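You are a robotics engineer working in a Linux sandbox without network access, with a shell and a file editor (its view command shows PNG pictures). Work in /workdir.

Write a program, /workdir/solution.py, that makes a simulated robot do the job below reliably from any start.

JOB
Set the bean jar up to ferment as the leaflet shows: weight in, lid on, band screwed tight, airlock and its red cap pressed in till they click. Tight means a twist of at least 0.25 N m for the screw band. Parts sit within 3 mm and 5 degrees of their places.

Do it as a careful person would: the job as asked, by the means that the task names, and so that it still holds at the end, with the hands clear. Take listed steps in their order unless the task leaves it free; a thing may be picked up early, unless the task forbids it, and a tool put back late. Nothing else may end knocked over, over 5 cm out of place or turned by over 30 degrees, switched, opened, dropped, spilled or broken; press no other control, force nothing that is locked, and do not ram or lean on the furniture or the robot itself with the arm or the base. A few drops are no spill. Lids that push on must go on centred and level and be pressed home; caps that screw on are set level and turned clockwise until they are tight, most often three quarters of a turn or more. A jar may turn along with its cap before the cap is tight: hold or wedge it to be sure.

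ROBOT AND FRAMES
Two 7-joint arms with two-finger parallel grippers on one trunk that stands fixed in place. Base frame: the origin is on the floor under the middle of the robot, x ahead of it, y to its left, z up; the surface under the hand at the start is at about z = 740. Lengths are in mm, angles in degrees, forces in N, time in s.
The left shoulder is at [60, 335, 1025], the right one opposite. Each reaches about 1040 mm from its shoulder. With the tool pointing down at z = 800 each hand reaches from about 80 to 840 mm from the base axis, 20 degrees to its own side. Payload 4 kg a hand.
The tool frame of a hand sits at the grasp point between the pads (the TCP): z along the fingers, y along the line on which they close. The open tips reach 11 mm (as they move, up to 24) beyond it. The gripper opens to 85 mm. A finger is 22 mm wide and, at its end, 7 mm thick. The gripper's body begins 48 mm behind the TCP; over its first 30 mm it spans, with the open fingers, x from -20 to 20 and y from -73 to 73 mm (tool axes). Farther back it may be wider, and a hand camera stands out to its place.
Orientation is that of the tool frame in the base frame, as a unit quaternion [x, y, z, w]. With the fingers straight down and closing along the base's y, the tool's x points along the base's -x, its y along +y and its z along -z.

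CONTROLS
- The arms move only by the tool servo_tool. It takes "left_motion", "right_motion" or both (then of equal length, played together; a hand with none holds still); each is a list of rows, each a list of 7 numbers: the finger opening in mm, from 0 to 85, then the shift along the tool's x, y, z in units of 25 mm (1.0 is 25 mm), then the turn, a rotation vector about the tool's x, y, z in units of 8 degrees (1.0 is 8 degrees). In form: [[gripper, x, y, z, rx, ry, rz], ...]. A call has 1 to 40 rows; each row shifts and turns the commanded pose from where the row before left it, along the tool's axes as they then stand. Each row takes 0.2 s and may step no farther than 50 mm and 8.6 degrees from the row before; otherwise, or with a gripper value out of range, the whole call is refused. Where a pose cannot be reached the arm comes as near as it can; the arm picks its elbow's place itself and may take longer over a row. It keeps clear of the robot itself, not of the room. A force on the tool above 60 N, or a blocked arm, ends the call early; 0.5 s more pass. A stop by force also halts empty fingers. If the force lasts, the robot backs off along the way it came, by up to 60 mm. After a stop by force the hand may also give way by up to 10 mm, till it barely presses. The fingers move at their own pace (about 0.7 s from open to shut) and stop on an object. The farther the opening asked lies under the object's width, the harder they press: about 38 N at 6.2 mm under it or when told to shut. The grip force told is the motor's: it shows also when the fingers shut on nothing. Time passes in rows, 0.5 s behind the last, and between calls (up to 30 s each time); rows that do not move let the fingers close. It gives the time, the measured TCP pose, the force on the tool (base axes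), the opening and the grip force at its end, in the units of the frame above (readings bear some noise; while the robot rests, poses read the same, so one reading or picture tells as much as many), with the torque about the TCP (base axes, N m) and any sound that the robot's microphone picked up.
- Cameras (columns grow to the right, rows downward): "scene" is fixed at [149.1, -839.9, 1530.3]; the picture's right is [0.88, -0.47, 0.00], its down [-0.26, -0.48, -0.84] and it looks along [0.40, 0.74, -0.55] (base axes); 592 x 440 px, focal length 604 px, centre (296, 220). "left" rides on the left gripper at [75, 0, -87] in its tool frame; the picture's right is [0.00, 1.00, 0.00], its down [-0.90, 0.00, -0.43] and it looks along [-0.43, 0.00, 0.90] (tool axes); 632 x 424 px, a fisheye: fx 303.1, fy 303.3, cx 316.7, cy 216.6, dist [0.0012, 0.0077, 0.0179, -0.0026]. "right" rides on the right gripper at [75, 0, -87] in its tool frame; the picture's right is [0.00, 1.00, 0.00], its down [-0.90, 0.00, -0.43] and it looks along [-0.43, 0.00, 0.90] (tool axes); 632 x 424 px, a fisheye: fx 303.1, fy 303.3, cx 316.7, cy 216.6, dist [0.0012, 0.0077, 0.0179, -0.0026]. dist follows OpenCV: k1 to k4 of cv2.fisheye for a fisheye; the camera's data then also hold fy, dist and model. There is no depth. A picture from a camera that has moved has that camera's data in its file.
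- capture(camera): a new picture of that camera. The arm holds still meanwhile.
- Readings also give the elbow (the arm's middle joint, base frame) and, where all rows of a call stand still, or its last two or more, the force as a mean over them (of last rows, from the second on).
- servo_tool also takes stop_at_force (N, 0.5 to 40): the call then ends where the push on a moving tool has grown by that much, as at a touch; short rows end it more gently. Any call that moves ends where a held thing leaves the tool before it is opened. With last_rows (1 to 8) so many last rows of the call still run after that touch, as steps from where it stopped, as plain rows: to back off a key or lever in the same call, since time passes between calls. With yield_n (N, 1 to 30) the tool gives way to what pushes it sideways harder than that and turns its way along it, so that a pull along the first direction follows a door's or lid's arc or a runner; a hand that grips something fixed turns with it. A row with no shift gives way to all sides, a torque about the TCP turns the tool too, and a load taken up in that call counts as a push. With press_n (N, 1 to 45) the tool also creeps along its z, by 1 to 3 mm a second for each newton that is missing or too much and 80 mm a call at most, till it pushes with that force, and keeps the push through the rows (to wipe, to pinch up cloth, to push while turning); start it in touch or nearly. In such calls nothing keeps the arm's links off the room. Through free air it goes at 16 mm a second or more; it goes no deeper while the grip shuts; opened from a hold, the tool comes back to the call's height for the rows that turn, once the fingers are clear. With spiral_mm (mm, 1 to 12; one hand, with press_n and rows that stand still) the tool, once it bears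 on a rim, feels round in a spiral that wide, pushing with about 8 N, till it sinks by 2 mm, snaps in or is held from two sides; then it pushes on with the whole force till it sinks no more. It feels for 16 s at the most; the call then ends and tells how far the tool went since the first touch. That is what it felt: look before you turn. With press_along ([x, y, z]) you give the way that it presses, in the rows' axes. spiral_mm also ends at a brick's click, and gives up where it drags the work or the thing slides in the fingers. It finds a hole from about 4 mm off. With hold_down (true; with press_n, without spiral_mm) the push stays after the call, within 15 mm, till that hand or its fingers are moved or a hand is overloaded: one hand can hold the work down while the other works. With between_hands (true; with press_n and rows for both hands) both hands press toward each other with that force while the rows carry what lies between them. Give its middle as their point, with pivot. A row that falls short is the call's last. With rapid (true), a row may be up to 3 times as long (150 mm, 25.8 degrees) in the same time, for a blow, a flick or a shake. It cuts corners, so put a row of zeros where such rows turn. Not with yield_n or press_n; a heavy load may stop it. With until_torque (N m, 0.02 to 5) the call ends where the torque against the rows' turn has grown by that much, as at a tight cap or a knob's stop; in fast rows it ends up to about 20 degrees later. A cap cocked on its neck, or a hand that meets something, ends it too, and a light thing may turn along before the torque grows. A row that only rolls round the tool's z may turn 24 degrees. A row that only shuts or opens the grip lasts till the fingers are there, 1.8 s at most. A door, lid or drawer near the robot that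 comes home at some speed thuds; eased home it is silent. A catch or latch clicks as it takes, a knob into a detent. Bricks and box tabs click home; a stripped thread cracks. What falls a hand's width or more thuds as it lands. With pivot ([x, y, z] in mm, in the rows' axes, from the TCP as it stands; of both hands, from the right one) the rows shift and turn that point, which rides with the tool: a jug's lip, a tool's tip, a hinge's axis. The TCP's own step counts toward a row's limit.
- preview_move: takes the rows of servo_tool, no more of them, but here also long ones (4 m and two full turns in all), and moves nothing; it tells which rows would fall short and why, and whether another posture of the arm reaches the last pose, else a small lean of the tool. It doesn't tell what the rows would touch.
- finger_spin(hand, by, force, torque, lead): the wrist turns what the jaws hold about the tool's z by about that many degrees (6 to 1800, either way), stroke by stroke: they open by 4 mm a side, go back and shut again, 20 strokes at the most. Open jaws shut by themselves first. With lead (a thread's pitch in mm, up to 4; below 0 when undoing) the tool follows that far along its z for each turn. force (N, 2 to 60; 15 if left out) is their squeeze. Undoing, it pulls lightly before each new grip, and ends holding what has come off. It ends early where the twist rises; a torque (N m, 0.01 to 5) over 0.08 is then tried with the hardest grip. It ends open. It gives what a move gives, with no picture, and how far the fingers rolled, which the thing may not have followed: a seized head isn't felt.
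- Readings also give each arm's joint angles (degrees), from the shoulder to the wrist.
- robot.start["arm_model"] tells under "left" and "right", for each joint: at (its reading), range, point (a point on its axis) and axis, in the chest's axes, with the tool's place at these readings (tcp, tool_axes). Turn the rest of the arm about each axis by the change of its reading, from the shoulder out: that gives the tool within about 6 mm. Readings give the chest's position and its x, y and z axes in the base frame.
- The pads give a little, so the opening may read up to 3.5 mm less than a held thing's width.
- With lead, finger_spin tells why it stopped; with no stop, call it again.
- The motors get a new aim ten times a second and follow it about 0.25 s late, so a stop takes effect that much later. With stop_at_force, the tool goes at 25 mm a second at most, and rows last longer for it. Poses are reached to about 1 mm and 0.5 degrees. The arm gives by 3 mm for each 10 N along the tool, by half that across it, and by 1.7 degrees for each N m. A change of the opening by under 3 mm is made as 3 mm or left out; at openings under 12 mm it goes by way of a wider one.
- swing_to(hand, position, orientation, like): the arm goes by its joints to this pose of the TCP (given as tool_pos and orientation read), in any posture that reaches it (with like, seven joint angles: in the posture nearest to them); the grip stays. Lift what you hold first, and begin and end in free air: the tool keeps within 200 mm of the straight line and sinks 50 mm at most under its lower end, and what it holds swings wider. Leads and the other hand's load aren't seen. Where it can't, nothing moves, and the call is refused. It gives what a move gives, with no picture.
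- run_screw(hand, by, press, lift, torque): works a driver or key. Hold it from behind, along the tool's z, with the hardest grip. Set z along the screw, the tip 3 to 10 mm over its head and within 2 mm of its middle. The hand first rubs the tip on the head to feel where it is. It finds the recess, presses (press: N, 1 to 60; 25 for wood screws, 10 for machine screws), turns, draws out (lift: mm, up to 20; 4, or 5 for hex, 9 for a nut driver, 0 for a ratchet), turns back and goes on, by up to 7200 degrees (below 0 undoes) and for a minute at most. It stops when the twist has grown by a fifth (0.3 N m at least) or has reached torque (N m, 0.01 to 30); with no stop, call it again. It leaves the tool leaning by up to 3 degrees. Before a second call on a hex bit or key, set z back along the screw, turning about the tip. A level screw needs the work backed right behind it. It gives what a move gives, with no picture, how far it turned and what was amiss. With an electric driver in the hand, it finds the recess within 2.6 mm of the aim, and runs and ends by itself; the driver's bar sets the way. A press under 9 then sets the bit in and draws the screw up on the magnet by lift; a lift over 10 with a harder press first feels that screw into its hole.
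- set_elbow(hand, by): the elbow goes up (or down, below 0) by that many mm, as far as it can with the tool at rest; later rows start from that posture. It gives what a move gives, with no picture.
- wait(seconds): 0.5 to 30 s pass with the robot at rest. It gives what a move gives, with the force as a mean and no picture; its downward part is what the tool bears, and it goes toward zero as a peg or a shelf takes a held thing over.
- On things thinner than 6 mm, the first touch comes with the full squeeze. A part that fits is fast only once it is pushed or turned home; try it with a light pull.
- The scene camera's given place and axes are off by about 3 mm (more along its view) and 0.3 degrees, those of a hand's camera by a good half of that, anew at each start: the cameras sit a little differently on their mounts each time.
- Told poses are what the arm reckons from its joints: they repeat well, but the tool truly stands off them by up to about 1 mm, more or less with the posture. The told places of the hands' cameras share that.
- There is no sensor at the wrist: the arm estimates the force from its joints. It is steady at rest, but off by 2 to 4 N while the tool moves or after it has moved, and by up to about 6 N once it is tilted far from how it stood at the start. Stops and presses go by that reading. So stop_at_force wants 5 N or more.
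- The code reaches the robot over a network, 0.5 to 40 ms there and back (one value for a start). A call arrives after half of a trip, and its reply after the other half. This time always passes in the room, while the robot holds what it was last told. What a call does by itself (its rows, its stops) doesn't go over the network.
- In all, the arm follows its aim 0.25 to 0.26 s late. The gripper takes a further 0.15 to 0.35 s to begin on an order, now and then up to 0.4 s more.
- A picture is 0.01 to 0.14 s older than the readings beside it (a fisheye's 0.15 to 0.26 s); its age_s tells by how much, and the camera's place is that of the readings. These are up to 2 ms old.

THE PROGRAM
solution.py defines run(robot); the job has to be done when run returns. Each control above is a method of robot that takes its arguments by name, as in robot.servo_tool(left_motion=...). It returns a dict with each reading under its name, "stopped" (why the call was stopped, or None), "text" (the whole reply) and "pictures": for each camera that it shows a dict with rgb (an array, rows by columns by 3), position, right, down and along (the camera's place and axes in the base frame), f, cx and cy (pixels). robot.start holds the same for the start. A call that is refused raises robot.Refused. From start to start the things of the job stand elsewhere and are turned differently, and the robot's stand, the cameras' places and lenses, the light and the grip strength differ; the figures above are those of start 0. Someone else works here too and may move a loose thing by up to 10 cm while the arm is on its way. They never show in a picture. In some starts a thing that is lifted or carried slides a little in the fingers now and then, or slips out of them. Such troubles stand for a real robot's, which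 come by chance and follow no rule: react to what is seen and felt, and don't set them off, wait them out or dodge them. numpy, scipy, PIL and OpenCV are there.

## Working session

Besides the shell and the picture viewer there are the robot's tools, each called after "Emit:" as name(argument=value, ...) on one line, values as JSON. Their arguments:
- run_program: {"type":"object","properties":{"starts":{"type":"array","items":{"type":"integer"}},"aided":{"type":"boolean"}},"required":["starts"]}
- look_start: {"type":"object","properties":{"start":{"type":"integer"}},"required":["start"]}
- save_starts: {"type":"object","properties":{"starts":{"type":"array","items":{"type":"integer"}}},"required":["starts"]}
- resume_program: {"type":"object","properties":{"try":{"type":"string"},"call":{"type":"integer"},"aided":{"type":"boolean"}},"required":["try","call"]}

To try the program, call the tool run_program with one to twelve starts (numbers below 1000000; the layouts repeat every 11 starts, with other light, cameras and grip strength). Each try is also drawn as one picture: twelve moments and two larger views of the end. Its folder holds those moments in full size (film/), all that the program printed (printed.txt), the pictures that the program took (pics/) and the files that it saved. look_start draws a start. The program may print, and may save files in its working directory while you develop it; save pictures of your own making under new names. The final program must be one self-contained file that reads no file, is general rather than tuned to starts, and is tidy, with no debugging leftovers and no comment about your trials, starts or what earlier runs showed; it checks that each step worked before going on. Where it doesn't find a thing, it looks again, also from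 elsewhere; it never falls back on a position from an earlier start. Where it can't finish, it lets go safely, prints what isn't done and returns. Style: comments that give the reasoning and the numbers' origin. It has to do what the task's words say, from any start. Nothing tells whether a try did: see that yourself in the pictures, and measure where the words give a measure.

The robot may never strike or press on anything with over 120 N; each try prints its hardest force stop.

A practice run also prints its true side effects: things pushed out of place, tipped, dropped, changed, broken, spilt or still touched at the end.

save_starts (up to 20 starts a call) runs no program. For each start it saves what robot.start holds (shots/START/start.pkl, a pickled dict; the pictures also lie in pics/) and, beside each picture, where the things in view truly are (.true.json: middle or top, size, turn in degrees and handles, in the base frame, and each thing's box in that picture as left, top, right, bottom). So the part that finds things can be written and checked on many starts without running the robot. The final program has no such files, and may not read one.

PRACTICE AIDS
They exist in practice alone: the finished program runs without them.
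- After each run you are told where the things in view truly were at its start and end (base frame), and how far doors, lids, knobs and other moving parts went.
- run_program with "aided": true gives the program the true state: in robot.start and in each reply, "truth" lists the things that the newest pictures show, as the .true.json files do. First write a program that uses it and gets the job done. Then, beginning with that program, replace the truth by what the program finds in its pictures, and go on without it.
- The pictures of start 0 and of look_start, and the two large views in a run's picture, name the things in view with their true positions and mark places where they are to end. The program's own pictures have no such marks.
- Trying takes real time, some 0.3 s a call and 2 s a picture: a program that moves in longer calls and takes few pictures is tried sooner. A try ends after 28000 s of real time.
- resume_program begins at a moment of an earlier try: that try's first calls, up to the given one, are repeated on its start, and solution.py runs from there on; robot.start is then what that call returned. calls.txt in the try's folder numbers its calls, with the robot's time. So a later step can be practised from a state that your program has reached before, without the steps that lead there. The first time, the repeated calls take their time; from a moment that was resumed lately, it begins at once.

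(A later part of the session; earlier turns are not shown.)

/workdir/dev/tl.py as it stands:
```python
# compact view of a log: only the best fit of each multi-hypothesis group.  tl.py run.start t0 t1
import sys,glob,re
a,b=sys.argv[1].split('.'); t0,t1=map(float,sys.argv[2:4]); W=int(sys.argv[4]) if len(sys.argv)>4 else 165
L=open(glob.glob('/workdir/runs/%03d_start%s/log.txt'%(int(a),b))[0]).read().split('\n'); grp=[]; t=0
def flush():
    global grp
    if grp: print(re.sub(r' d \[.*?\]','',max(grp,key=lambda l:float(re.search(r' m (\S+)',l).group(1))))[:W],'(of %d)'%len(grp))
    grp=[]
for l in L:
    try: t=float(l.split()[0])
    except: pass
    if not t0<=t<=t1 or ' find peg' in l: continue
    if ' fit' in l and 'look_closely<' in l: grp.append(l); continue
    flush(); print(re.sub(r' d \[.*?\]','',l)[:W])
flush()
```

```bash
cd /workdir; python3 dev/tl.py 32.0 204 300 170 | grep -v -E "find (ew band|airlock|red cap|weight)" | head -50; echo; python3 dev/tl.py 32.0 741 872 170 | grep -v " find "
```

```text
 210.5 #145 l set_elbow mind_elbow<travel pos [553.7 306.7 844.6] F [0.0 1.2 0.0] w 20.0 J [-45, 52, -24, 107, -58, 47, 145] |  |  
 220.9   find lid     match<look_closely s 0.95 c [534.2 188.8 763.2] 
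 227.2   find lid     match<look_closely s 0.89 c [534.2 188.8 763.2] 
 227.2   fit118 lid     look_closely<locate v[37, 38] s 0.94 m 143 c [536.4 188.9 752.3] tilt 179.4  (of 14)
 227.2   grasp lid pos [543.9 182.6 766.4] cam az -40 lean 42 askew 138 width 52 (0.7 s)
 237.9   fit126 lid     grasp<pick_up v[39] s 0.45 m -54 c [536.0 188.9 751.9] tilt 179.5 
 241.6   fit127 lid     grasp<pick_up v[40] s 0.46 m -50 c [536.1 188.3 751.6] tilt 179.9 
 245.8   fit128 lid     lies_straight<pick_up v[41] s 0.48 m -37 c [534.6 190.4 804.3] tilt 173.3 err [-1.4 1.4 -1.7] tt 180
 252.3 #174 l set_elbow mind_elbow<travel pos [437.3 344.3 829.9] F [0.4 2.4 -0.9] w 52.0 J [-50, 47, -21, 112, -37, 51, 144] |  |  
 271.4   find lid     match<search s 0.71 c [872.5 -125.0 763.2] err [427.5 -458.0 -1.8]
 275.5   find lid     match<search s 0.88 c [865.0 247.5 763.2] err [420.0 -85.5 -1.8]
 279.4   find lid     match<search s 0.78 c [627.5 -125.0 763.2] err [182.5 -458.0 -1.8]
 283.6   find lid     match<search s 0.65 c [875.0 250.0 763.2] err [430.0 -83.0 -1.8]
 288.1   find lid     match<search s 0.81 c [660.0 -150.0 763.2] err [215.0 -483.0 -1.8]
 292.4   find lid     match<search s 0.81 c [870.0 -127.5 763.2] err [425.0 -460.5 -1.8]
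 295.8   find lid     match<search s 0.77 c [640.0 -135.0 763.2] err [195.0 -468.0 -1.8]

 746.7 #519 r set_elbow mind_elbow<travel pos [521.4 -302.8 834.0] F [0.5 -1.1 -1.0] w 38.0 J [40, 49, 29, 90, 14, 60, -122] |  |  
 764.1   fit421 red cap look_closely<locate v[145, 146] s 0.90 m 200 c [506.6 -406.8 748.7] tilt 177.3 err [-0.4 -0.8 1.7] tt 180 (of 14)
 764.1   grasp red cap pos [517.4 -413.0 766.4] cam az -30 lean 48 askew 132 width 38 (0.2 s)
 774.5   fit432 red cap grasp<pick_up v[147] s 0.84 m 32 c [506.3 -406.9 747.5] tilt 179.4 err [-0.7 -0.9 0.5] tt 180
 775.5 #539 TROUBLE grasp<pick_up: the fingers met something on their way to the red cap
 782.8   fit434 red cap look_closely<locate v[148, 149] s 0.93 m 202 c [506.5 -406.9 748.5] tilt 177.2 err [-0.5 -0.9 1.5] tt 180 (of 14)
 782.8   grasp red cap pos [517.3 -413.2 766.4] cam az -30 lean 48 askew 132 width 38 (0.2 s)
 791.4   fit447 red cap grasp<pick_up v[150] s 0.85 m 33 c [506.2 -407.0 747.6] tilt 179.4 err [-0.8 -1.0 0.6] tt 180
 795.3   fit448 red cap grasp<pick_up v[151] s 0.75 m 20 c [506.1 -406.6 747.7] tilt 179.8 err [-0.9 -0.6 0.7] tt 180
 799.5   fit449 red cap lies_straight<pick_up v[152] s 0.83 m 23 c [504.5 -402.7 801.9] tilt 176.4 err [-0.5 0.3 -1.1] tt 180
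 804.0 #561 TROUBLE travel<put_down: the right arm did not get where it was sent
 805.8   fit450 red cap lies_straight<pick_up v[153] s 0.97 m 40 c [497.2 -226.4 805.0] tilt 91.1 err [0.2 -0.4 -1.0] tt 92
 808.4 #566 r set_elbow mind_elbow<travel pos [492.8 -213.3 824.7] F [3.0 -1.3 -1.7] w 37.6 J [58, 48, 26, 103, 30, 49, -128] |  |  
 821.6   fit451 red cap look_closely<locate v[154, 155] s 0.98 m 87 c [499.4 -229.3 759.1] tilt 90.0 err [0.4 -0.3 0.1] (of 14)
 821.6   grasp red cap pos [503.9 -240.4 770.2] cam az -68 lean 48 askew 42 width 38 (0.1 s)
 830.4   fit465 red cap grasp<pick_up v[156] s 0.86 m 41 c [499.3 -229.4 758.6] tilt 90.1 err [0.3 -0.4 -0.4]
 834.2   fit466 red cap grasp<pick_up v[157] s 0.94 m 44 c [499.0 -229.4 758.9] tilt 90.0 err [-0.0 -0.4 -0.1]
 838.0   fit467 red cap lies_straight<pick_up v[158] s 0.89 m 36 c [499.4 -228.3 813.8] tilt 92.6 err [-0.6 -0.3 0.8]
 855.0   fit468 red cap look_closely<locate v[159, 160] s 0.80 m 96 c [500.9 -229.8 747.7] tilt 2.4 err [-0.1 -0.8 0.7] (of 14)
 855.0   grasp red cap pos [500.9 -229.8 766.3] cam az 10 lean 0 askew 0 width 38 (0.1 s)
 861.7   fit482 red cap grasp<pick_up v[161] s 0.90 m 52 c [500.8 -230.1 747.5] tilt 0.2 err [-0.2 -1.1 0.5]
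 865.6   fit483 red cap grasp<pick_up v[162] s 0.98 m 101 c [500.6 -230.1 747.7] tilt 0.1 err [-0.4 -1.1 0.7]
 869.8   fit484 red cap lies_straight<pick_up v[163] s 1.00 m 58 c [500.1 -229.5 802.1] tilt 0.7 err [0.1 -0.5 0.1]
DONE held red cap tilt 0 t 870
```

```bash
cd /workdir && wc -l src/*.py && cat mk.sh && cat src/a_base.py
```

```text
  223 src/a_base.py
  392 src/b_see.py
  275 src/c_arm.py
  705 src/d_job.py
 1595 total
#!/bin/bash
cd /workdir; cat src/a_base.py src/b_see.py src/c_arm.py src/d_job.py "$@" > solution.py; python3 -c "import solution"; rm -rf __pycache__
"""Sets a jar of beans up to ferment: weight, lid, screw band, airlock, red cap.

Lengths are in mm, angles in degrees, forces in N; places are in the base frame.
"""
from collections import namedtuple
from contextlib import suppress
from itertools import chain, product
from operator import attrgetter

import cv2
import numpy as np
from scipy.ndimage import distance_transform_edt, gaussian_filter1d, uniform_filter1d
from scipy.spatial.distance import cdist
from scipy.spatial.transform import Rotation

TABLE = 740.0            # height of the table top
BOARD = TABLE + 8        # top of the two boards that the parts lie on
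UP = np.array([0.0, 0.0, 1.0])
FLAT = np.array([1.0, 1.0, 0.0])

# A round thing's place: its middle and its axis, from its foot to its top.
Pose = namedtuple("Pose", "centre axis")


class Trouble(Exception):
    """A step did not work out; the message says how."""


class Unreachable(Trouble):
    """A thing cannot be seen or got at."""


# ---------------------------------------------------------------- geometry

def vec(*values):
    return np.array(values, float)


def norm(v):
    return float(np.linalg.norm(v))


def unit(v):
    return v / (np.linalg.norm(v, axis=-1, keepdims=True) + 1e-12)


def angle(a, b):
    return float(np.degrees(np.arccos(np.clip(unit(a) @ unit(b), -1, 1))))


def heading(azimuth):
    return vec(np.cos(np.radians(azimuth)), np.sin(np.radians(azimuth)), 0)


def azimuth_of(v):
    return float(np.degrees(np.arctan2(v[1], v[0])))


def turn(axis, degrees):
    return Rotation.from_rotvec(unit(axis) * np.radians(degrees)).as_matrix()


def turn_onto(a, b):
    """The smallest rotation that takes direction a to direction b."""
    return turn(np.cross(a, b), angle(a, b))


def frame_of(axis):
    """A right-handed frame (in columns) whose z is the given axis."""
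    x = unit(np.cross(np.eye(3)[np.argmin(np.abs(axis))], axis))
    return np.column_stack([x, np.cross(axis, x), axis])


def tool_frame(camera_side, lean=0.0, toward=0.0):
    """Fingers down with the camera (the tool's x) on the side of one azimuth,
    then leaned so that the fingers point toward another."""
    x = heading(camera_side)
    return turn(heading(toward - 90), lean) @ np.column_stack([x, np.cross(-UP, x), -UP])


def ramp(x, zero, one):
    return np.clip((x - zero) / (one - zero), 0, 1)


# ---------------------------------------------------------------- the hand

def tip_reach(opening):
    """How far the finger tips reach past the TCP: 11 open and 24 shut, on the
    arc of the 57 mm links that carry them."""
    return -32.85 + np.sqrt(57.15 ** 2 - (opening / 2 - 5.85) ** 2)


def hand_boxes(opening):
    """The hand as boxes (low corner, high corner) in the tool frame, camera last."""
    y, z = opening / 2, tip_reach(opening)
    finger = [(11, y, y + 7.5, z - 38, z),                    # pad
              (7.5, y + 7, y + 13, z - 40, z - 6),            # its backing
              (20, y + 1, y + 30, -75, z - 38),               # knuckle
              (14, y + 20, min(73, y + 56), -90, z - 45)]     # outer link
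    boxes = []
    for half, inner, outer, back, front in finger:
        boxes += [[(-half, inner, back), (half, outer, front)],
                  [(-half, -outer, back), (half, -inner, front)]]
    boxes += [[(-20, -45, -70), (20, 45, -58)],               # palm
              [(-38, -45, -170), (38, 45, -68)],              # body
              [(-57, -20, -120), (-30, 20, -80)],             # cable block
              [(-46, -46, -340), (46, 46, -150)],             # wrist
              [(30, -46, -170), (83, 46, -133)],              # housing behind the camera
              [(35, -16, -114), (99, 16, -79)]]               # camera
    return np.array(boxes, float)


def box_points(boxes):
    """Points spread over the boxes, 12 mm apart at most."""
    grids = [np.meshgrid(*[np.linspace(a, b, int((b - a) / 12) + 2) for a, b in zip(*box)])
             for box in boxes]
    return np.vstack([np.stack(grid, -1).reshape(-1, 3) for grid in grids])


# ---------------------------------------------------------------- the things

class Shape:
    """A solid of revolution. Its outline lists (radius, height) anticlockwise from
    the foot. rests lists the tilts at which it can lie still, the usual one first.
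    Above dark_from it is black."""

    def __init__(self, name, colour, outline, rests=(0,), dark_from=np.inf):
        self.name, self.colour, self.rests = name, colour, rests
        self.corners = np.array(outline, float)
        self.radius, self.height = self.corners.max(0)
        self.corners[:, 1] -= self.height / 2
        self.dark_from = dark_from - self.height / 2
        self.faces = np.roll(self.corners, -1, 0) - self.corners
        self.normals = unit(self.faces[:, ::-1] * [1, -1])
        self.dark = self.corners[:, 1] + self.faces[:, 1] / 2 > self.dark_from
        # The section, in 0.1 mm cells, is shrunk a little: a ray that only
        # grazes the surface must count as free.
        cells = np.round((self.corners + [0, self.height / 2 + 1]) * 10).astype(np.int32)
        section = np.zeros((int(self.height * 10) + 21, int(self.radius * 10) + 11), np.uint8)
        self.section = cv2.erode(cv2.fillPoly(section, [cells], 1), np.ones((7, 7))) > 0
        rings = [(i, a) for i, (r, _) in enumerate(self.corners) if r > 0
                 for a in np.linspace(0, 2 * np.pi, max(16, int(r * 2.5)), endpoint=False)]
        self.ring, self.ring_angle = (np.array(column) for column in zip(*rings))
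        walls = [(i, t) for i, face in enumerate(self.faces) if face[1] > 0.9
                 for t in np.linspace(0, 1, 2 * int(norm(face) / 2.5 + 1) + 1)[1::2]]
        self.wall, self.wall_part = (np.array(column) for column in zip(*walls))

    def resting(self, place, ground, tilt=0, azimuth=0):
        """Its pose on level ground, with its axis tilted toward an azimuth."""
        cos, sin, _ = heading(tilt)
        rise = np.max(self.corners @ [sin, -cos])
        return Pose(vec(*place[:2], ground + rise), cos * UP + sin * heading(azimuth))

    @staticmethod
    def spin(flat, angles):
        return np.column_stack([flat[:, 0] * np.cos(angles), flat[:, 0] * np.sin(angles), flat[:, 1]])

    def inside(self, points):
        r = (np.hypot(points[..., 0], points[..., 1]) * 10).astype(int)
        h = ((points[..., 2] + self.height / 2 + 1) * 10).astype(int)
        rows, columns = self.section.shape
        return self.section[np.clip(h, 0, rows - 1), np.minimum(r, columns - 1)]

    def edges(self, eye):
        """The edges seen from eye, all in the shape's own frame: points, directions
        across the edge (away from its face), whether that face is black, and
        whether the other side has another colour."""
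        # Rings, where two faces meet.
        i, a = self.ring, self.ring_angle
        points = self.spin(self.corners[i], a)
        after, before = (np.sum(self.spin(self.normals[j], a) * (eye - points), 1) > 0
                         for j in (i, i - 1))
        into_face = self.spin(np.where(after[:, None], self.faces[i], -self.faces[i - 1]), a)
        across = unit(np.cross(np.column_stack([-np.sin(a), np.cos(a), 0 * a]), eye - points))
        across *= -np.sign(np.sum(across * into_face, 1))[:, None]
        keep = after | before
        found = [(points[keep], across[keep], self.dark[np.where(after, i, i - 1)][keep],
                  (after & before)[keep], (self.dark[i] != self.dark[i - 1])[keep])]
        # Flanks, where the line of sight grazes a wall.
        flat = self.corners[self.wall] + self.faces[self.wall] * self.wall_part[:, None]
        normal = self.normals[self.wall]
        cos = (flat[:, 0] - normal[:, 1] * (eye[2] - flat[:, 1]) / normal[:, 0]) / (norm(eye[:2]) + 1e-9)
        keep = np.abs(cos) < 1
        no = np.zeros(keep.sum(), bool)
        for side in (1, -1):
            a = np.arctan2(eye[1], eye[0]) + side * np.arccos(cos[keep])
            found.append((self.spin(flat[keep], a), self.spin(normal[keep], a),
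                          self.dark[self.wall][keep], no, no))
        points, across, dark, crease, two_tone = (np.concatenate(column) for column in zip(*found))
        steps = np.arange(1, np.hypot(2 * self.radius, self.height), 1.5)[:, None]
        toward_eye = unit(eye - points)[:, None] * steps
        seen = ~self.inside(points[:, None] + toward_eye).any(1)
        behind = (points + 0.7 * across)[:, None] - toward_eye
        hit = self.inside(behind)
        hit_dark = behind[np.arange(len(points)), hit.argmax(1), 2] > self.dark_from + 0.1
        contrast = np.where(crease, two_tone, ~hit.any(1) | (hit_dark != dark))
        return points[seen], across[seen], dark[seen], contrast[seen]

    def cloud(self, pose):
        """Points on the surface, 4 mm apart, for keeping the hand clear of it."""
        flat = np.vstack([corner + face * t for corner, face in zip(self.corners, self.faces)
                          for t in np.arange(0, 1, 4 / norm(face))])
        angles = np.linspace(0, 2 * np.pi, int(self.radius * 1.5), endpoint=False)
        points = self.spin(np.repeat(flat, len(angles), 0), np.tile(angles, len(flat)))
        return pose.centre + points @ frame_of(pose.axis).T


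# Outlines as measured on the parts. Overturned, the weight and the lid lean on their
# rim and their knob, at the slope of the line that joins the two.
WEIGHT = Shape("weight", "blue", [(0, 0), (20.5, 0), (22, 1.5), (22, 8), (20, 10), (7, 10),
                                  (7, 24), (5, 26), (0, 26)], rests=(0, 90, 133, 180))
LID = Shape("lid", "pale", [(4.5, 6), (18, 6), (18, 0), (20, 0), (23, 6), (26, 6), (26, 9), (10, 9),
                            (10, 23), (5.5, 23)], rests=(0, 139, 180), dark_from=9)
GROMMET = Shape("grommet", "dark", [(5.5, 0), (10, 0), (10, 14), (5.5, 14)])
BAND = Shape("screw band", "gold", [(28, 0), (30.5, 0), (31, 17), (30, 18), (21.7, 18), (21.7, 16),
                                    (28, 16)], rests=(0, 90, 180))
AIRLOCK = Shape("airlock", "pale", [(0, 0), (4.5, 0), (4.5, 17.5), (8, 17.5), (8, 30.5), (15.6, 38.5),
                                    (15.6, 93), (13.6, 93), (13.6, 40), (0, 40)], rests=(90,))
CAP = Shape("red cap", "red", [(16.2, 0), (19, 0), (19, 14), (18, 15), (0, 15), (0, 13), (16.2, 13)],
            rests=(0, 90, 180))
JAR = Shape("jar", "glass", [(0, 0), (29, 0), (31, 3), (31, 104), (26, 116), (26, 135), (23.5, 135),
                             (23.5, 100), (0, 100)])
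PEG = Shape("peg", "dark", [(0, 0), (11, 0), (11, 20), (0, 20)])
```

```bash
cd /workdir && cat src/b_see.py
```

```text
# ---------------------------------------------------------------- pictures

class View:
    """A hand camera's picture. hands holds (position, rotation, opening) of each
    hand at that moment, the camera's own first. mount is the camera's place in the
    tool frame and cast its colour cast, each None until it has been measured."""

    def __init__(self, picture, hands, mount, cast):
        self.picture, self.hands = picture, hands
        self.axes = np.array([picture[key] for key in ("right", "down", "along")], float)
        self.eye = np.array(picture["position"], float) if mount is None else hands[0][0] + hands[0][1] @ mount
        self.rgb = cv2.GaussianBlur(picture["rgb"].astype(np.float32), (0, 0), 0.6)
        self.cast = self.table_colour() if cast is None else cast
        self.colours = self.classify()

    def project(self, points):
        x, y, z = np.moveaxis((points - self.eye) @ self.axes.T, -1, 0)
        r = np.hypot(x, y) + 1e-9
        t = np.minimum(np.arctan2(r, z), 1.4)
        p = self.picture
        scale = t * np.polyval([*p["dist"][::-1], 1], t * t) / r
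        return np.stack([p["cx"] + p["f"] * scale * x, p["cy"] + p["fy"] * scale * y], -1)

    def read(self, image, points):
        """The image's values at a two-dimensional array of points."""
        return cv2.remap(image, self.project(points).astype(np.float32), None, cv2.INTER_LINEAR)

    def sees(self, points, margin=1.5):
        """Which points lie in the picture and not behind a hand."""
        pixels = self.project(points)
        rows, columns = self.rgb.shape[:2]
        # The lens leaves the corners black from 63 degrees off its axis on.
        seen = ((pixels > 4) & (pixels < [columns - 5, rows - 5])).all(-1)
        seen &= unit(points - self.eye) @ self.axes[2] > 0.5
        for i, (position, rotation, opening) in enumerate(self.hands):
            eye = (self.eye - position) @ rotation
            slope = 1 / ((points[seen] - self.eye) @ rotation + 1e-9)
            free = np.ones(len(slope), bool)
            for low, high in hand_boxes(opening)[:None if i else -1]:
                a, b = (low - margin - eye) * slope, (high + margin - eye) * slope
                enter, leave = np.minimum(a, b).max(1), np.maximum(a, b).min(1)
                free &= (enter > np.minimum(leave, 1)) | (leave < 0)
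            seen[seen] = free
        return seen

    def table_colour(self):
        """The logarithm of the table's median colour, which gives the camera's cast."""
        x, y = np.mgrid[300:800:15, -400:400:15]
        points = np.stack([x, y, np.full(x.shape, TABLE)], -1)
        return np.log(np.median(self.read(self.rgb, points)[self.sees(points)], 0) + 4)

    def classify(self):
        """How much each pixel looks like each material, from 0 to 1. The bounds lie
        between the materials' measured colours, all taken relative to the table:
        (red, blue) is (-0.25, 0) for a board, (-0.18, 0.15) for white and grey,
        (0, -0.35) for the band, (-0.3, -0.3) for the beans' cut ends, and the glass
        takes about 0.1 off the red of whatever lies behind it."""
        log = np.log(self.rgb + 4) - self.cast.astype(np.float32)
        red, blue, light = log[..., 0] - log[..., 1], log[..., 2] - log[..., 1], log.mean(-1)
        # Where the band mirrors a lamp it is as white as the picture gets.
        glare = ramp(self.rgb[..., 0] / np.percentile(self.rgb[..., 0], 99.95), 0.8, 0.92) * ramp(light, 0.3, 0.5)
        colours = {
            "dark": ramp(light, -0.6, -1.0),
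            "blue": ramp(blue - red, 0.5, 0.75),
            "red": ramp(red, 0.3, 0.55),
            "bean": ramp(red, -0.15, -0.25) * ramp(blue, -0.1, -0.22),
            "glass": ramp(red, 0.03, -0.17),
            "board": ramp(red, -0.14, -0.2) * ramp(np.abs(blue), 0.11, 0.07) * ramp(light, -0.1, 0.1),
            "pale": (ramp(blue, 0.05, 0.11) * ramp(red, -0.06, -0.12) * ramp(blue - red, 0.6, 0.45)
                     * ramp(light, -0.4, 0.1)),
            "gold": np.maximum(ramp(blue, -0.12, -0.25) * ramp(red, -0.25, -0.15), glare) * ramp(red, 0.5, 0.3),
        }
        return {name: image.astype(np.float32) for name, image in colours.items()}


# ---------------------------------------------------------------- fitting a shape

STEP = 0.5                                  # pixels between samples across an edge
OFFSETS = np.arange(-48, 49) * STEP


def edge_strength(view, points, across):
    """Along a line across each edge point: how strong an edge lies at each offset
    (0 to 1), the gradient itself, the lines, and the size of a pixel there."""
    pixel = np.linalg.norm(points - view.eye, axis=1) / view.picture["f"]
    lines = points[:, None] + (across * pixel[:, None])[:, None] * OFFSETS[:, None]
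    rgb = view.read(view.rgb, lines)
    gradient = np.linalg.norm(gaussian_filter1d(rgb, 1.4, axis=1, order=1), axis=2) / STEP
    relative = gradient / (rgb.mean(2) + 25)
    return relative / (relative + 0.06), gradient, lines, pixel


def peak_offsets(score, gradient, width):
    """For each line the best edge within width pixels: its offset and score."""
    peak = np.zeros(score.shape, bool)
    peak[:, 1:-1] = (gradient[:, 1:-1] > gradient[:, :-2]) & (gradient[:, 1:-1] >= gradient[:, 2:])
    score = score * peak * (np.abs(OFFSETS) <= width)
    best = np.clip((score * np.exp(-(OFFSETS / width) ** 2)).argmax(1), 1, len(OFFSETS) - 2)
    rows = np.arange(len(best))
    a, b, c = (gradient[rows, best + k] for k in (-1, 0, 1))
    vertex = np.clip(0.5 * (a - c) / np.minimum(a - 2 * b + c, -1e-6), -1, 1)
    return OFFSETS[best] + STEP * vertex, score[rows, best]


Evidence = namedtuple("Evidence", "score step gradient motion contrast view pixel")


def evidence(shape, pose, views):
    """What the views show across the edges that the shape would have at this pose.
    motion tells by how many pixels each edge moves for a shift (3 numbers, mm)
    and a tilt (2 numbers, radians, toward the x and y of the shape's frame)."""
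    frame = frame_of(pose.axis)
    found = []
    for number, view in enumerate(views):
        points, across, dark, contrast = shape.edges((view.eye - pose.centre) @ frame)
        arms, across = points @ frame.T, across @ frame.T
        seen = view.sees(pose.centre + arms)
        if seen.sum() < 10:
            continue
        arms, across, dark, contrast = arms[seen], across[seen], dark[seen], contrast[seen]
        score, gradient, lines, pixel = edge_strength(view, pose.centre + arms, across)
        # A true edge has the part's colour just inside it and, where it is
        # an outline, not just outside.
        own = np.where(dark[:, None], view.read(view.colours["dark"], lines),
                       view.read(view.colours[shape.colour], lines))
        near, wide = uniform_filter1d(own, 5, axis=1), uniform_filter1d(own, 12, axis=1)
        score = score * (0.2 + 0.8 * np.roll(near, 5, 1))
        score *= np.where(contrast[:, None], 1 - 0.8 * np.roll(near, -5, 1), 0.4)
        step = (np.roll(wide, 6, 1) - np.roll(wide, -6, 1)) * contrast[:, None]
        step[:, :6] = step[:, -6:] = 0
        twist = np.cross(arms, across)
        motion = np.column_stack([across, twist @ frame[:, 1], -twist @ frame[:, 0]]) / pixel[:, None]
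        found.append((score, step, gradient, motion, contrast, np.full(len(score), number),
                      view.project(pose.centre + arms)))
    return Evidence(*(np.concatenate(column) for column in zip(*found))) if found else None


def moved(pose, change):
    return Pose(pose.centre + change[:3], unit(pose.axis + frame_of(pose.axis)[:, :2] @ change[3:]))


Fit = namedtuple("Fit", "centre axis support merit", defaults=[-np.inf])
support_of, merit_of = attrgetter("support"), attrgetter("merit")


def fit(shape, guess, views, shift, tilt, axes=np.eye(3)):
    """The pose near guess at which the shape's edges match the views. shift (mm) and
    tilt (degrees) are how far off the guess may be along each of the axes (columns).
    support is the share of the outline that is found, in the worst of the views. merit
    ranks fits from different guesses; it counts inner edges too, which tell which way is up."""
    spread = (axes * np.square(shift)) @ axes.T
    sway = (axes * np.square(np.radians(tilt))) @ axes.T
    random = np.random.default_rng(0)
    pose, covariance = Pose(guess.centre, guess.axis), None

    def belief(pose):
        """The guess as covariance and mean of a change to this pose."""
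        sideways = frame_of(pose.axis)[:, :2]
        matrix = np.zeros((5, 5))
        matrix[:3, :3], matrix[3:, 3:] = spread, sideways.T @ sway @ sideways
        return matrix, np.r_[guess.centre - pose.centre, guess.axis @ sideways]

    # Coarse to fine: try many poses against blurred edges and close in on the best,
    # since the nearest edge is often a shadow's or the background's.
    for blur in (3, 2.5, 2, 1.5, 1, 0.7):
        seen = evidence(shape, pose, views)
        if seen is None:
            return Fit(*pose, 0.0)
        prior, mean = belief(pose)
        if covariance is None:
            covariance = prior
        table = gaussian_filter1d(seen.score, blur / STEP, axis=1) * np.sqrt(blur) + 0.5 * seen.step
        table[:, [0, -1]] = 0
        changes = random.multivariate_normal(np.zeros(5), covariance, 1500)
        cells = np.clip(np.rint((changes @ seen.motion.T - OFFSETS[0]) / STEP), 0, len(OFFSETS) - 1)
        total = table[np.arange(len(table)), cells.astype(int)].sum(1) / max(seen.contrast.sum(), 20)
        total -= 0.004 * np.sum((changes - mean) @ np.linalg.inv(prior) * (changes - mean), 1)
        best = changes[np.argsort(total)[-30:]]
        before = frame_of(pose.axis)[:, :2]
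        pose = moved(pose, best.mean(0))
        carry = np.eye(5)
        carry[3:, 3:] = frame_of(pose.axis)[:, :2].T @ before
        covariance = carry @ (1.5 * np.cov(best.T) + 0.1 * covariance) @ carry.T
    # Then least squares on the edges' exact places. Neighbouring points err alike,
    # so eight of them count as one measurement of half a pixel.
    for width in (3, 2.5, 2, 2):
        seen = evidence(shape, pose, views)
        if seen is None:
            return Fit(*pose, 0.0)
        offset, score = peak_offsets(seen.score, seen.gradient, width)
        prior, mean = belief(pose)
        stiffness, change = np.linalg.inv(prior), np.zeros(5)
        for _ in range(4):
            weight = score / (1 + ((offset - seen.motion @ change) / 0.7) ** 2) / (8 * 0.5 ** 2)
            weighted = seen.motion.T * weight
            change = np.linalg.solve(weighted @ seen.motion + stiffness, weighted @ offset + stiffness @ mean)
        pose = moved(pose, change)
    # An edge is found if it lies within 1.2 pixels or 0.6 mm, which the outlines are good to.
    near = np.maximum(1.2, 0.6 * np.linalg.norm(seen.motion[:, :3], axis=1))
    match = (np.abs(offset - seen.motion @ change) < near) & (score > 0.15)
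    shares = [match[seen.contrast & (seen.view == k)].sum() / max(20, np.sum(seen.contrast & (seen.view == k)))
              for k in range(len(views))]
    # Edges within 2.5 pixels of each other are one in the picture. An inner edge may well not
    # show, so missing it costs less. A fit that has turned far from its guess is suspect.
    found = np.column_stack([seen.pixel, 1000 * seen.view])[match]
    merit = (np.sum(1 / np.sum(cdist(found, found) < 2.5, 1)) - np.sum(np.where(seen.contrast, 1, 0.45)[~match])
             - 0.03 * angle(pose.axis, guess.axis) ** 2)
    return Fit(*pose, float(min(shares)), merit)


# Straight edges of a finger pad that its own camera sees, each from one end to the
# other as (x, distance out from the pad's face, distance back from the tip), and
# the direction from its dark to its bright side: the rubber's tip and far side,
# then both long sides and the rear end of the grey strip behind the rubber.
PAD_EDGES = [((-6, 0, 0.3), (6, 0, 0.3), (0, 0, 1)),
             ((-10.65, 0, 6), (-10.65, 0, 28), (-1, 0, 0)),
             ((11, 1.65, 6), (11, 1.65, 32), (0, 1, 0)),
             ((11, 6.8, 13), (11, 6.8, 32), (0, -1, 0)),
             ((11, 2.8, 37.5), (11, 5.3, 37.5), (0, 0, 1))]


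def measure_mount(view):
    """The camera's true place in the tool frame, told from where the open fingers
    show; None if they are not made out. The told place may be 4 mm off."""
    position, rotation, opening = view.hands[0]
    lines = [(np.linspace(a, b, int(norm(vec(*a) - b) / 1.5) + 3), vec(*a) - b, bright)
             for a, b, bright in PAD_EDGES]
    points, across = [], []
    for side in (1, -1):
        for line, along, bright in lines:
            at = position + ((line * [1, 1, -1] + [0, opening / 2, tip_reach(opening)]) * [1, side, 1]) @ rotation.T
            normal = unit(np.cross(rotation @ (along * [1, side, -1]), view.eye - at))
            points.append(at)
            across.append(normal * np.sign(normal @ rotation @ (vec(*bright) * [1, side, 1]))[:, None])
    points, across = np.vstack(points), np.vstack(across)
    shift = np.zeros(3)
    for first in (True, False, False):
        score, gradient, samples, pixel = edge_strength(view, points + shift, across)
        score *= np.gradient(view.read(view.rgb, samples).sum(2), axis=1) > 0
        motion = across / pixel[:, None]
        if first:
            changes = np.mgrid[-7:7.1:0.5, -7:7.1:0.5, -7:7.1:0.5].reshape(3, -1).T
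            cells = np.clip(np.rint((changes @ motion.T - OFFSETS[0]) / STEP), 0, len(OFFSETS) - 1)
            shift = changes[score[np.arange(len(score)), cells.astype(np.int16)].sum(1).argmax()]
            continue
        offset, score = peak_offsets(score, gradient, 2.5)
        weighted = motion.T * score / (1 + (offset / 0.7) ** 2)
        shift = shift + np.linalg.solve(weighted @ motion + 0.1 * np.eye(3), weighted @ offset)
    made_out = np.mean((np.abs(offset) < 1) & (score > 0.2)) > 0.6
    return (view.eye - shift - position) @ rotation if made_out else None


# ---------------------------------------------------------------- finding things

CELL = 2.5                                  # mm a cell in a plan of the table
PAD = 24                                    # cells from a pattern's middle to its edge
WHOLE_TABLE = (vec(210, -650), vec(1000, 650))
KERNEL_X, KERNEL_Y = np.mgrid[-PAD:PAD + 1, -PAD:PAD + 1] * CELL


def ring(inner, outer):
    r = np.hypot(KERNEL_X, KERNEL_Y)
    return (r >= inner) & (r <= outer)


def lying_airlock(azimuth):
    """The pattern of an airlock whose cup points to this azimuth."""
    x, y, _ = heading(azimuth)
    along, aside = KERNEL_X * x + KERNEL_Y * y, np.abs(KERNEL_Y * x - KERNEL_X * y)
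    outside = aside - np.interp(along, [-47, -30, -16, -8, 47], [4, 6, 8, 16, 16])
    body = (np.abs(along) < 43) & (outside < -2)
    border = (np.abs(along) < 58) & (outside < 14) & ((np.abs(along) > 51) | (outside > 4))
    return [("pale", 16, body & (along > -8), 0.75), ("pale", 16, body & (along <= -8), 0.35),
            ("pale", 16, border, -1.2), ("dark", 16, body, -1)]


def convex(mask):
    """The mask with each of its patches filled out to its convex hull."""
    filled = np.zeros(mask.shape, np.uint8)
    for contour in cv2.findContours(mask.astype(np.uint8), cv2.RETR_EXTERNAL, cv2.CHAIN_APPROX_SIMPLE)[0]:
        cv2.fillConvexPoly(filled, cv2.convexHull(contour), 1)
    return filled > 0


def tumbled_patterns(shape):
    """Patterns for the unusual ways in which a part can lie: its colour within its outline,
    but not from 12 mm outside it on, which is as far as a slanting view smears it."""
    for tilt in shape.rests[1:]:
        for azimuth in range(0, 360, 30) if tilt < 180 else [0]:
            points = shape.cloud(shape.resting(UP, 0, tilt, azimuth))
            body = np.zeros(KERNEL_X.shape, np.uint8)
            body[tuple(np.rint(points[:, :2].T / CELL).astype(int) + PAD)] = 1
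            body = cv2.morphologyEx(body, cv2.MORPH_CLOSE, np.ones((2, 2)))
            outside, height = distance_transform_edt(~convex(body)) * CELL, round(points[:, 2].mean())
            yield tilt, azimuth, [(shape.colour, height, distance_transform_edt(body) > 1.5, 1),
                                  (shape.colour, height, (outside > 12) & (outside < 20), -1)]


# How each thing looks from above at a tilt and azimuth of its axis: terms of
# (colour, height over the boards, area, weight) that add up to about 1 on a match.
PATTERNS = {
    WEIGHT: [(0, 0, [("blue", 8, ring(0, 18), 1), ("blue", 8, ring(32, 42), -1)])],
    LID: [(0, 0, [("pale", 9, ring(15, 23), 0.85), ("dark", 14, ring(0, 10), 0.35), ("pale", 9, ring(33, 43), -1)])],
    BAND: [(0, 0, [("gold", 14, ring(22, 29), 1.1), ("gold", 14, ring(10, 16), -0.6), ("gold", 14, ring(40, 48), -1)])],
    CAP: [(0, 0, [("red", 10, ring(0, 15), 1), ("red", 10, ring(27, 37), -1), ("gold", 10, ring(27, 37), -1)])],
    AIRLOCK: [(90, azimuth, lying_airlock(azimuth)) for azimuth in range(0, 360, 12)],
    JAR: [(0, 0, [("bean", 93, ring(0, 25), 1.2), ("bean", 93, ring(32, 42), -1.2)])],
    PEG: [(0, 0, [("dark", 20, ring(0, 4), 0.8), ("board", 20, ring(7, 10), 0.2), ("board", 0, ring(25, 35), 0.2),
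                  ("pale", 0, ring(7, 25), -0.5), ("dark", 20, ring(8, 13), -0.8)])],
}


def around(place, reach):
    return place[:2] - reach, place[:2] + reach


class Plan:
    """What some views show of an area of the table, laid out as seen from above.
    jar is where the jar stands, if it is in the way rather than looked for."""

    def __init__(self, views, area=WHOLE_TABLE, jar=None):
        self.views, self.jar, self.layers = views, jar, {}
        low, high = area[0] - PAD * CELL, area[1] + PAD * CELL
        x, y = np.mgrid[low[0]:high[0]:CELL, low[1]:high[1]:CELL]
        self.ground = np.stack([x, y, np.full(x.shape, BOARD)], -1)
        self.paper = {}
        for view in views:
            # The leaflet shows every part again. It is where half of a 90 mm square
            # is white; the lid, the largest white part, fills a quarter of one.
            white, seen = (cv2.blur(layer, (36, 36)) for layer in self.lay_out(view, "pale", 0))
            self.paper[view] = white > 0.45 * seen + 0.05

    def lay_out(self, view, colour, height):
        """A colour's share at each cell of a level plane, and whether the cell is seen."""
        grid = self.ground + height * UP
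        coarse = grid[::2, ::2]
        seen = view.sees(coarse, 4)
        if self.jar is not None:
            for z in np.arange(TABLE + 20, min(TABLE + 240, view.eye[2]), 20):
                passing = view.eye + (coarse - view.eye) * (view.eye[2] - z) / (view.eye[2] - BOARD - height)
                seen &= np.linalg.norm((passing - self.jar)[..., :2], axis=-1) > (34 if z < TABLE + 150 else 21)
        seen = seen.repeat(2, 0).repeat(2, 1)[:len(grid), :grid.shape[1]].astype(np.float32)
        return view.read(view.colours[colour], grid) * seen, seen

    def layer(self, view, colour, height):
        if (view, colour, height) not in self.layers:
            self.layers[view, colour, height] = self.lay_out(view, colour, height)
        return self.layers[view, colour, height]

    def matches(self, shape, raised=0, any_way=False):
        """For each way that the thing may lie, raised by so much over the boards: roughly
        where it would be and how well it matches there, over all views. Best first."""
        allowed = np.zeros(self.ground.shape[:2], bool)
        allowed[PAD:-PAD, PAD:-PAD] = True
        off_paper = {view: 1 - cv2.dilate(paper.astype(np.float32), np.ones((7, 7)))
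                     for view, paper in self.paper.items()}
        found = []
        for tilt, azimuth, terms in [*PATTERNS[shape], *(tumbled_patterns(shape) if any_way else [])]:
            total, count = 0, 0.15
            for view in self.views:
                score, trust = 0, None
                for colour, height, mask, weight in terms:
                    kernel = (mask / mask.sum()).astype(np.float32)
                    share, seen = (cv2.filter2D(layer, -1, kernel) for layer in self.layer(view, colour, height + raised))
                    score = score + weight * share / (seen + 0.02)
                    if trust is None:
                        trust = ramp(seen, 0.4, 0.9) * off_paper[view]
                total, count = total + score * trust, count + trust
            score = 1.15 * total / count * allowed
            cell = np.unravel_index(score.argmax(), score.shape)
            pose = shape.resting(self.ground[cell], TABLE if shape is JAR else BOARD + raised, tilt, azimuth)
            found.append(Fit(*pose, float(score[cell])))
        return sorted(found, key=support_of, reverse=True)

    def find(self, shape, raised=0, any_way=False):
        return self.matches(shape, raised, any_way)[0]

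    def boards(self):
        """Points on the boards. They are convex, which fills in what parts and shadows hide."""
        share, seen = np.sum([self.layer(view, "board", 0) for view in self.views], 0)
        mask = cv2.morphologyEx((share > 0.5 * seen + 0.1).astype(np.uint8), cv2.MORPH_OPEN, np.ones((5, 5)))
        return self.ground[::2, ::2][convex(mask)[::2, ::2]]

    def leaflet(self):
        """Points on the leaflet, which leans back from its foot by 0.73 mm a mm up to 265 mm."""
        paper = convex(np.any(list(self.paper.values()), 0))
        columns = [(paper[:, j].argmax(), j) for j in range(0, paper.shape[1], 4) if paper[:, j].any()]
        foot = np.array([self.ground[cell] - [8, 0, 8] for cell in columns]).reshape(-1, 3)
        # White nearer than the boards' middle is the robot's own arm.
        return np.vstack([foot[foot[:, 0] > 700] + [0.73 * rise, 0, rise] for rise in range(0, 270, 10)])
```

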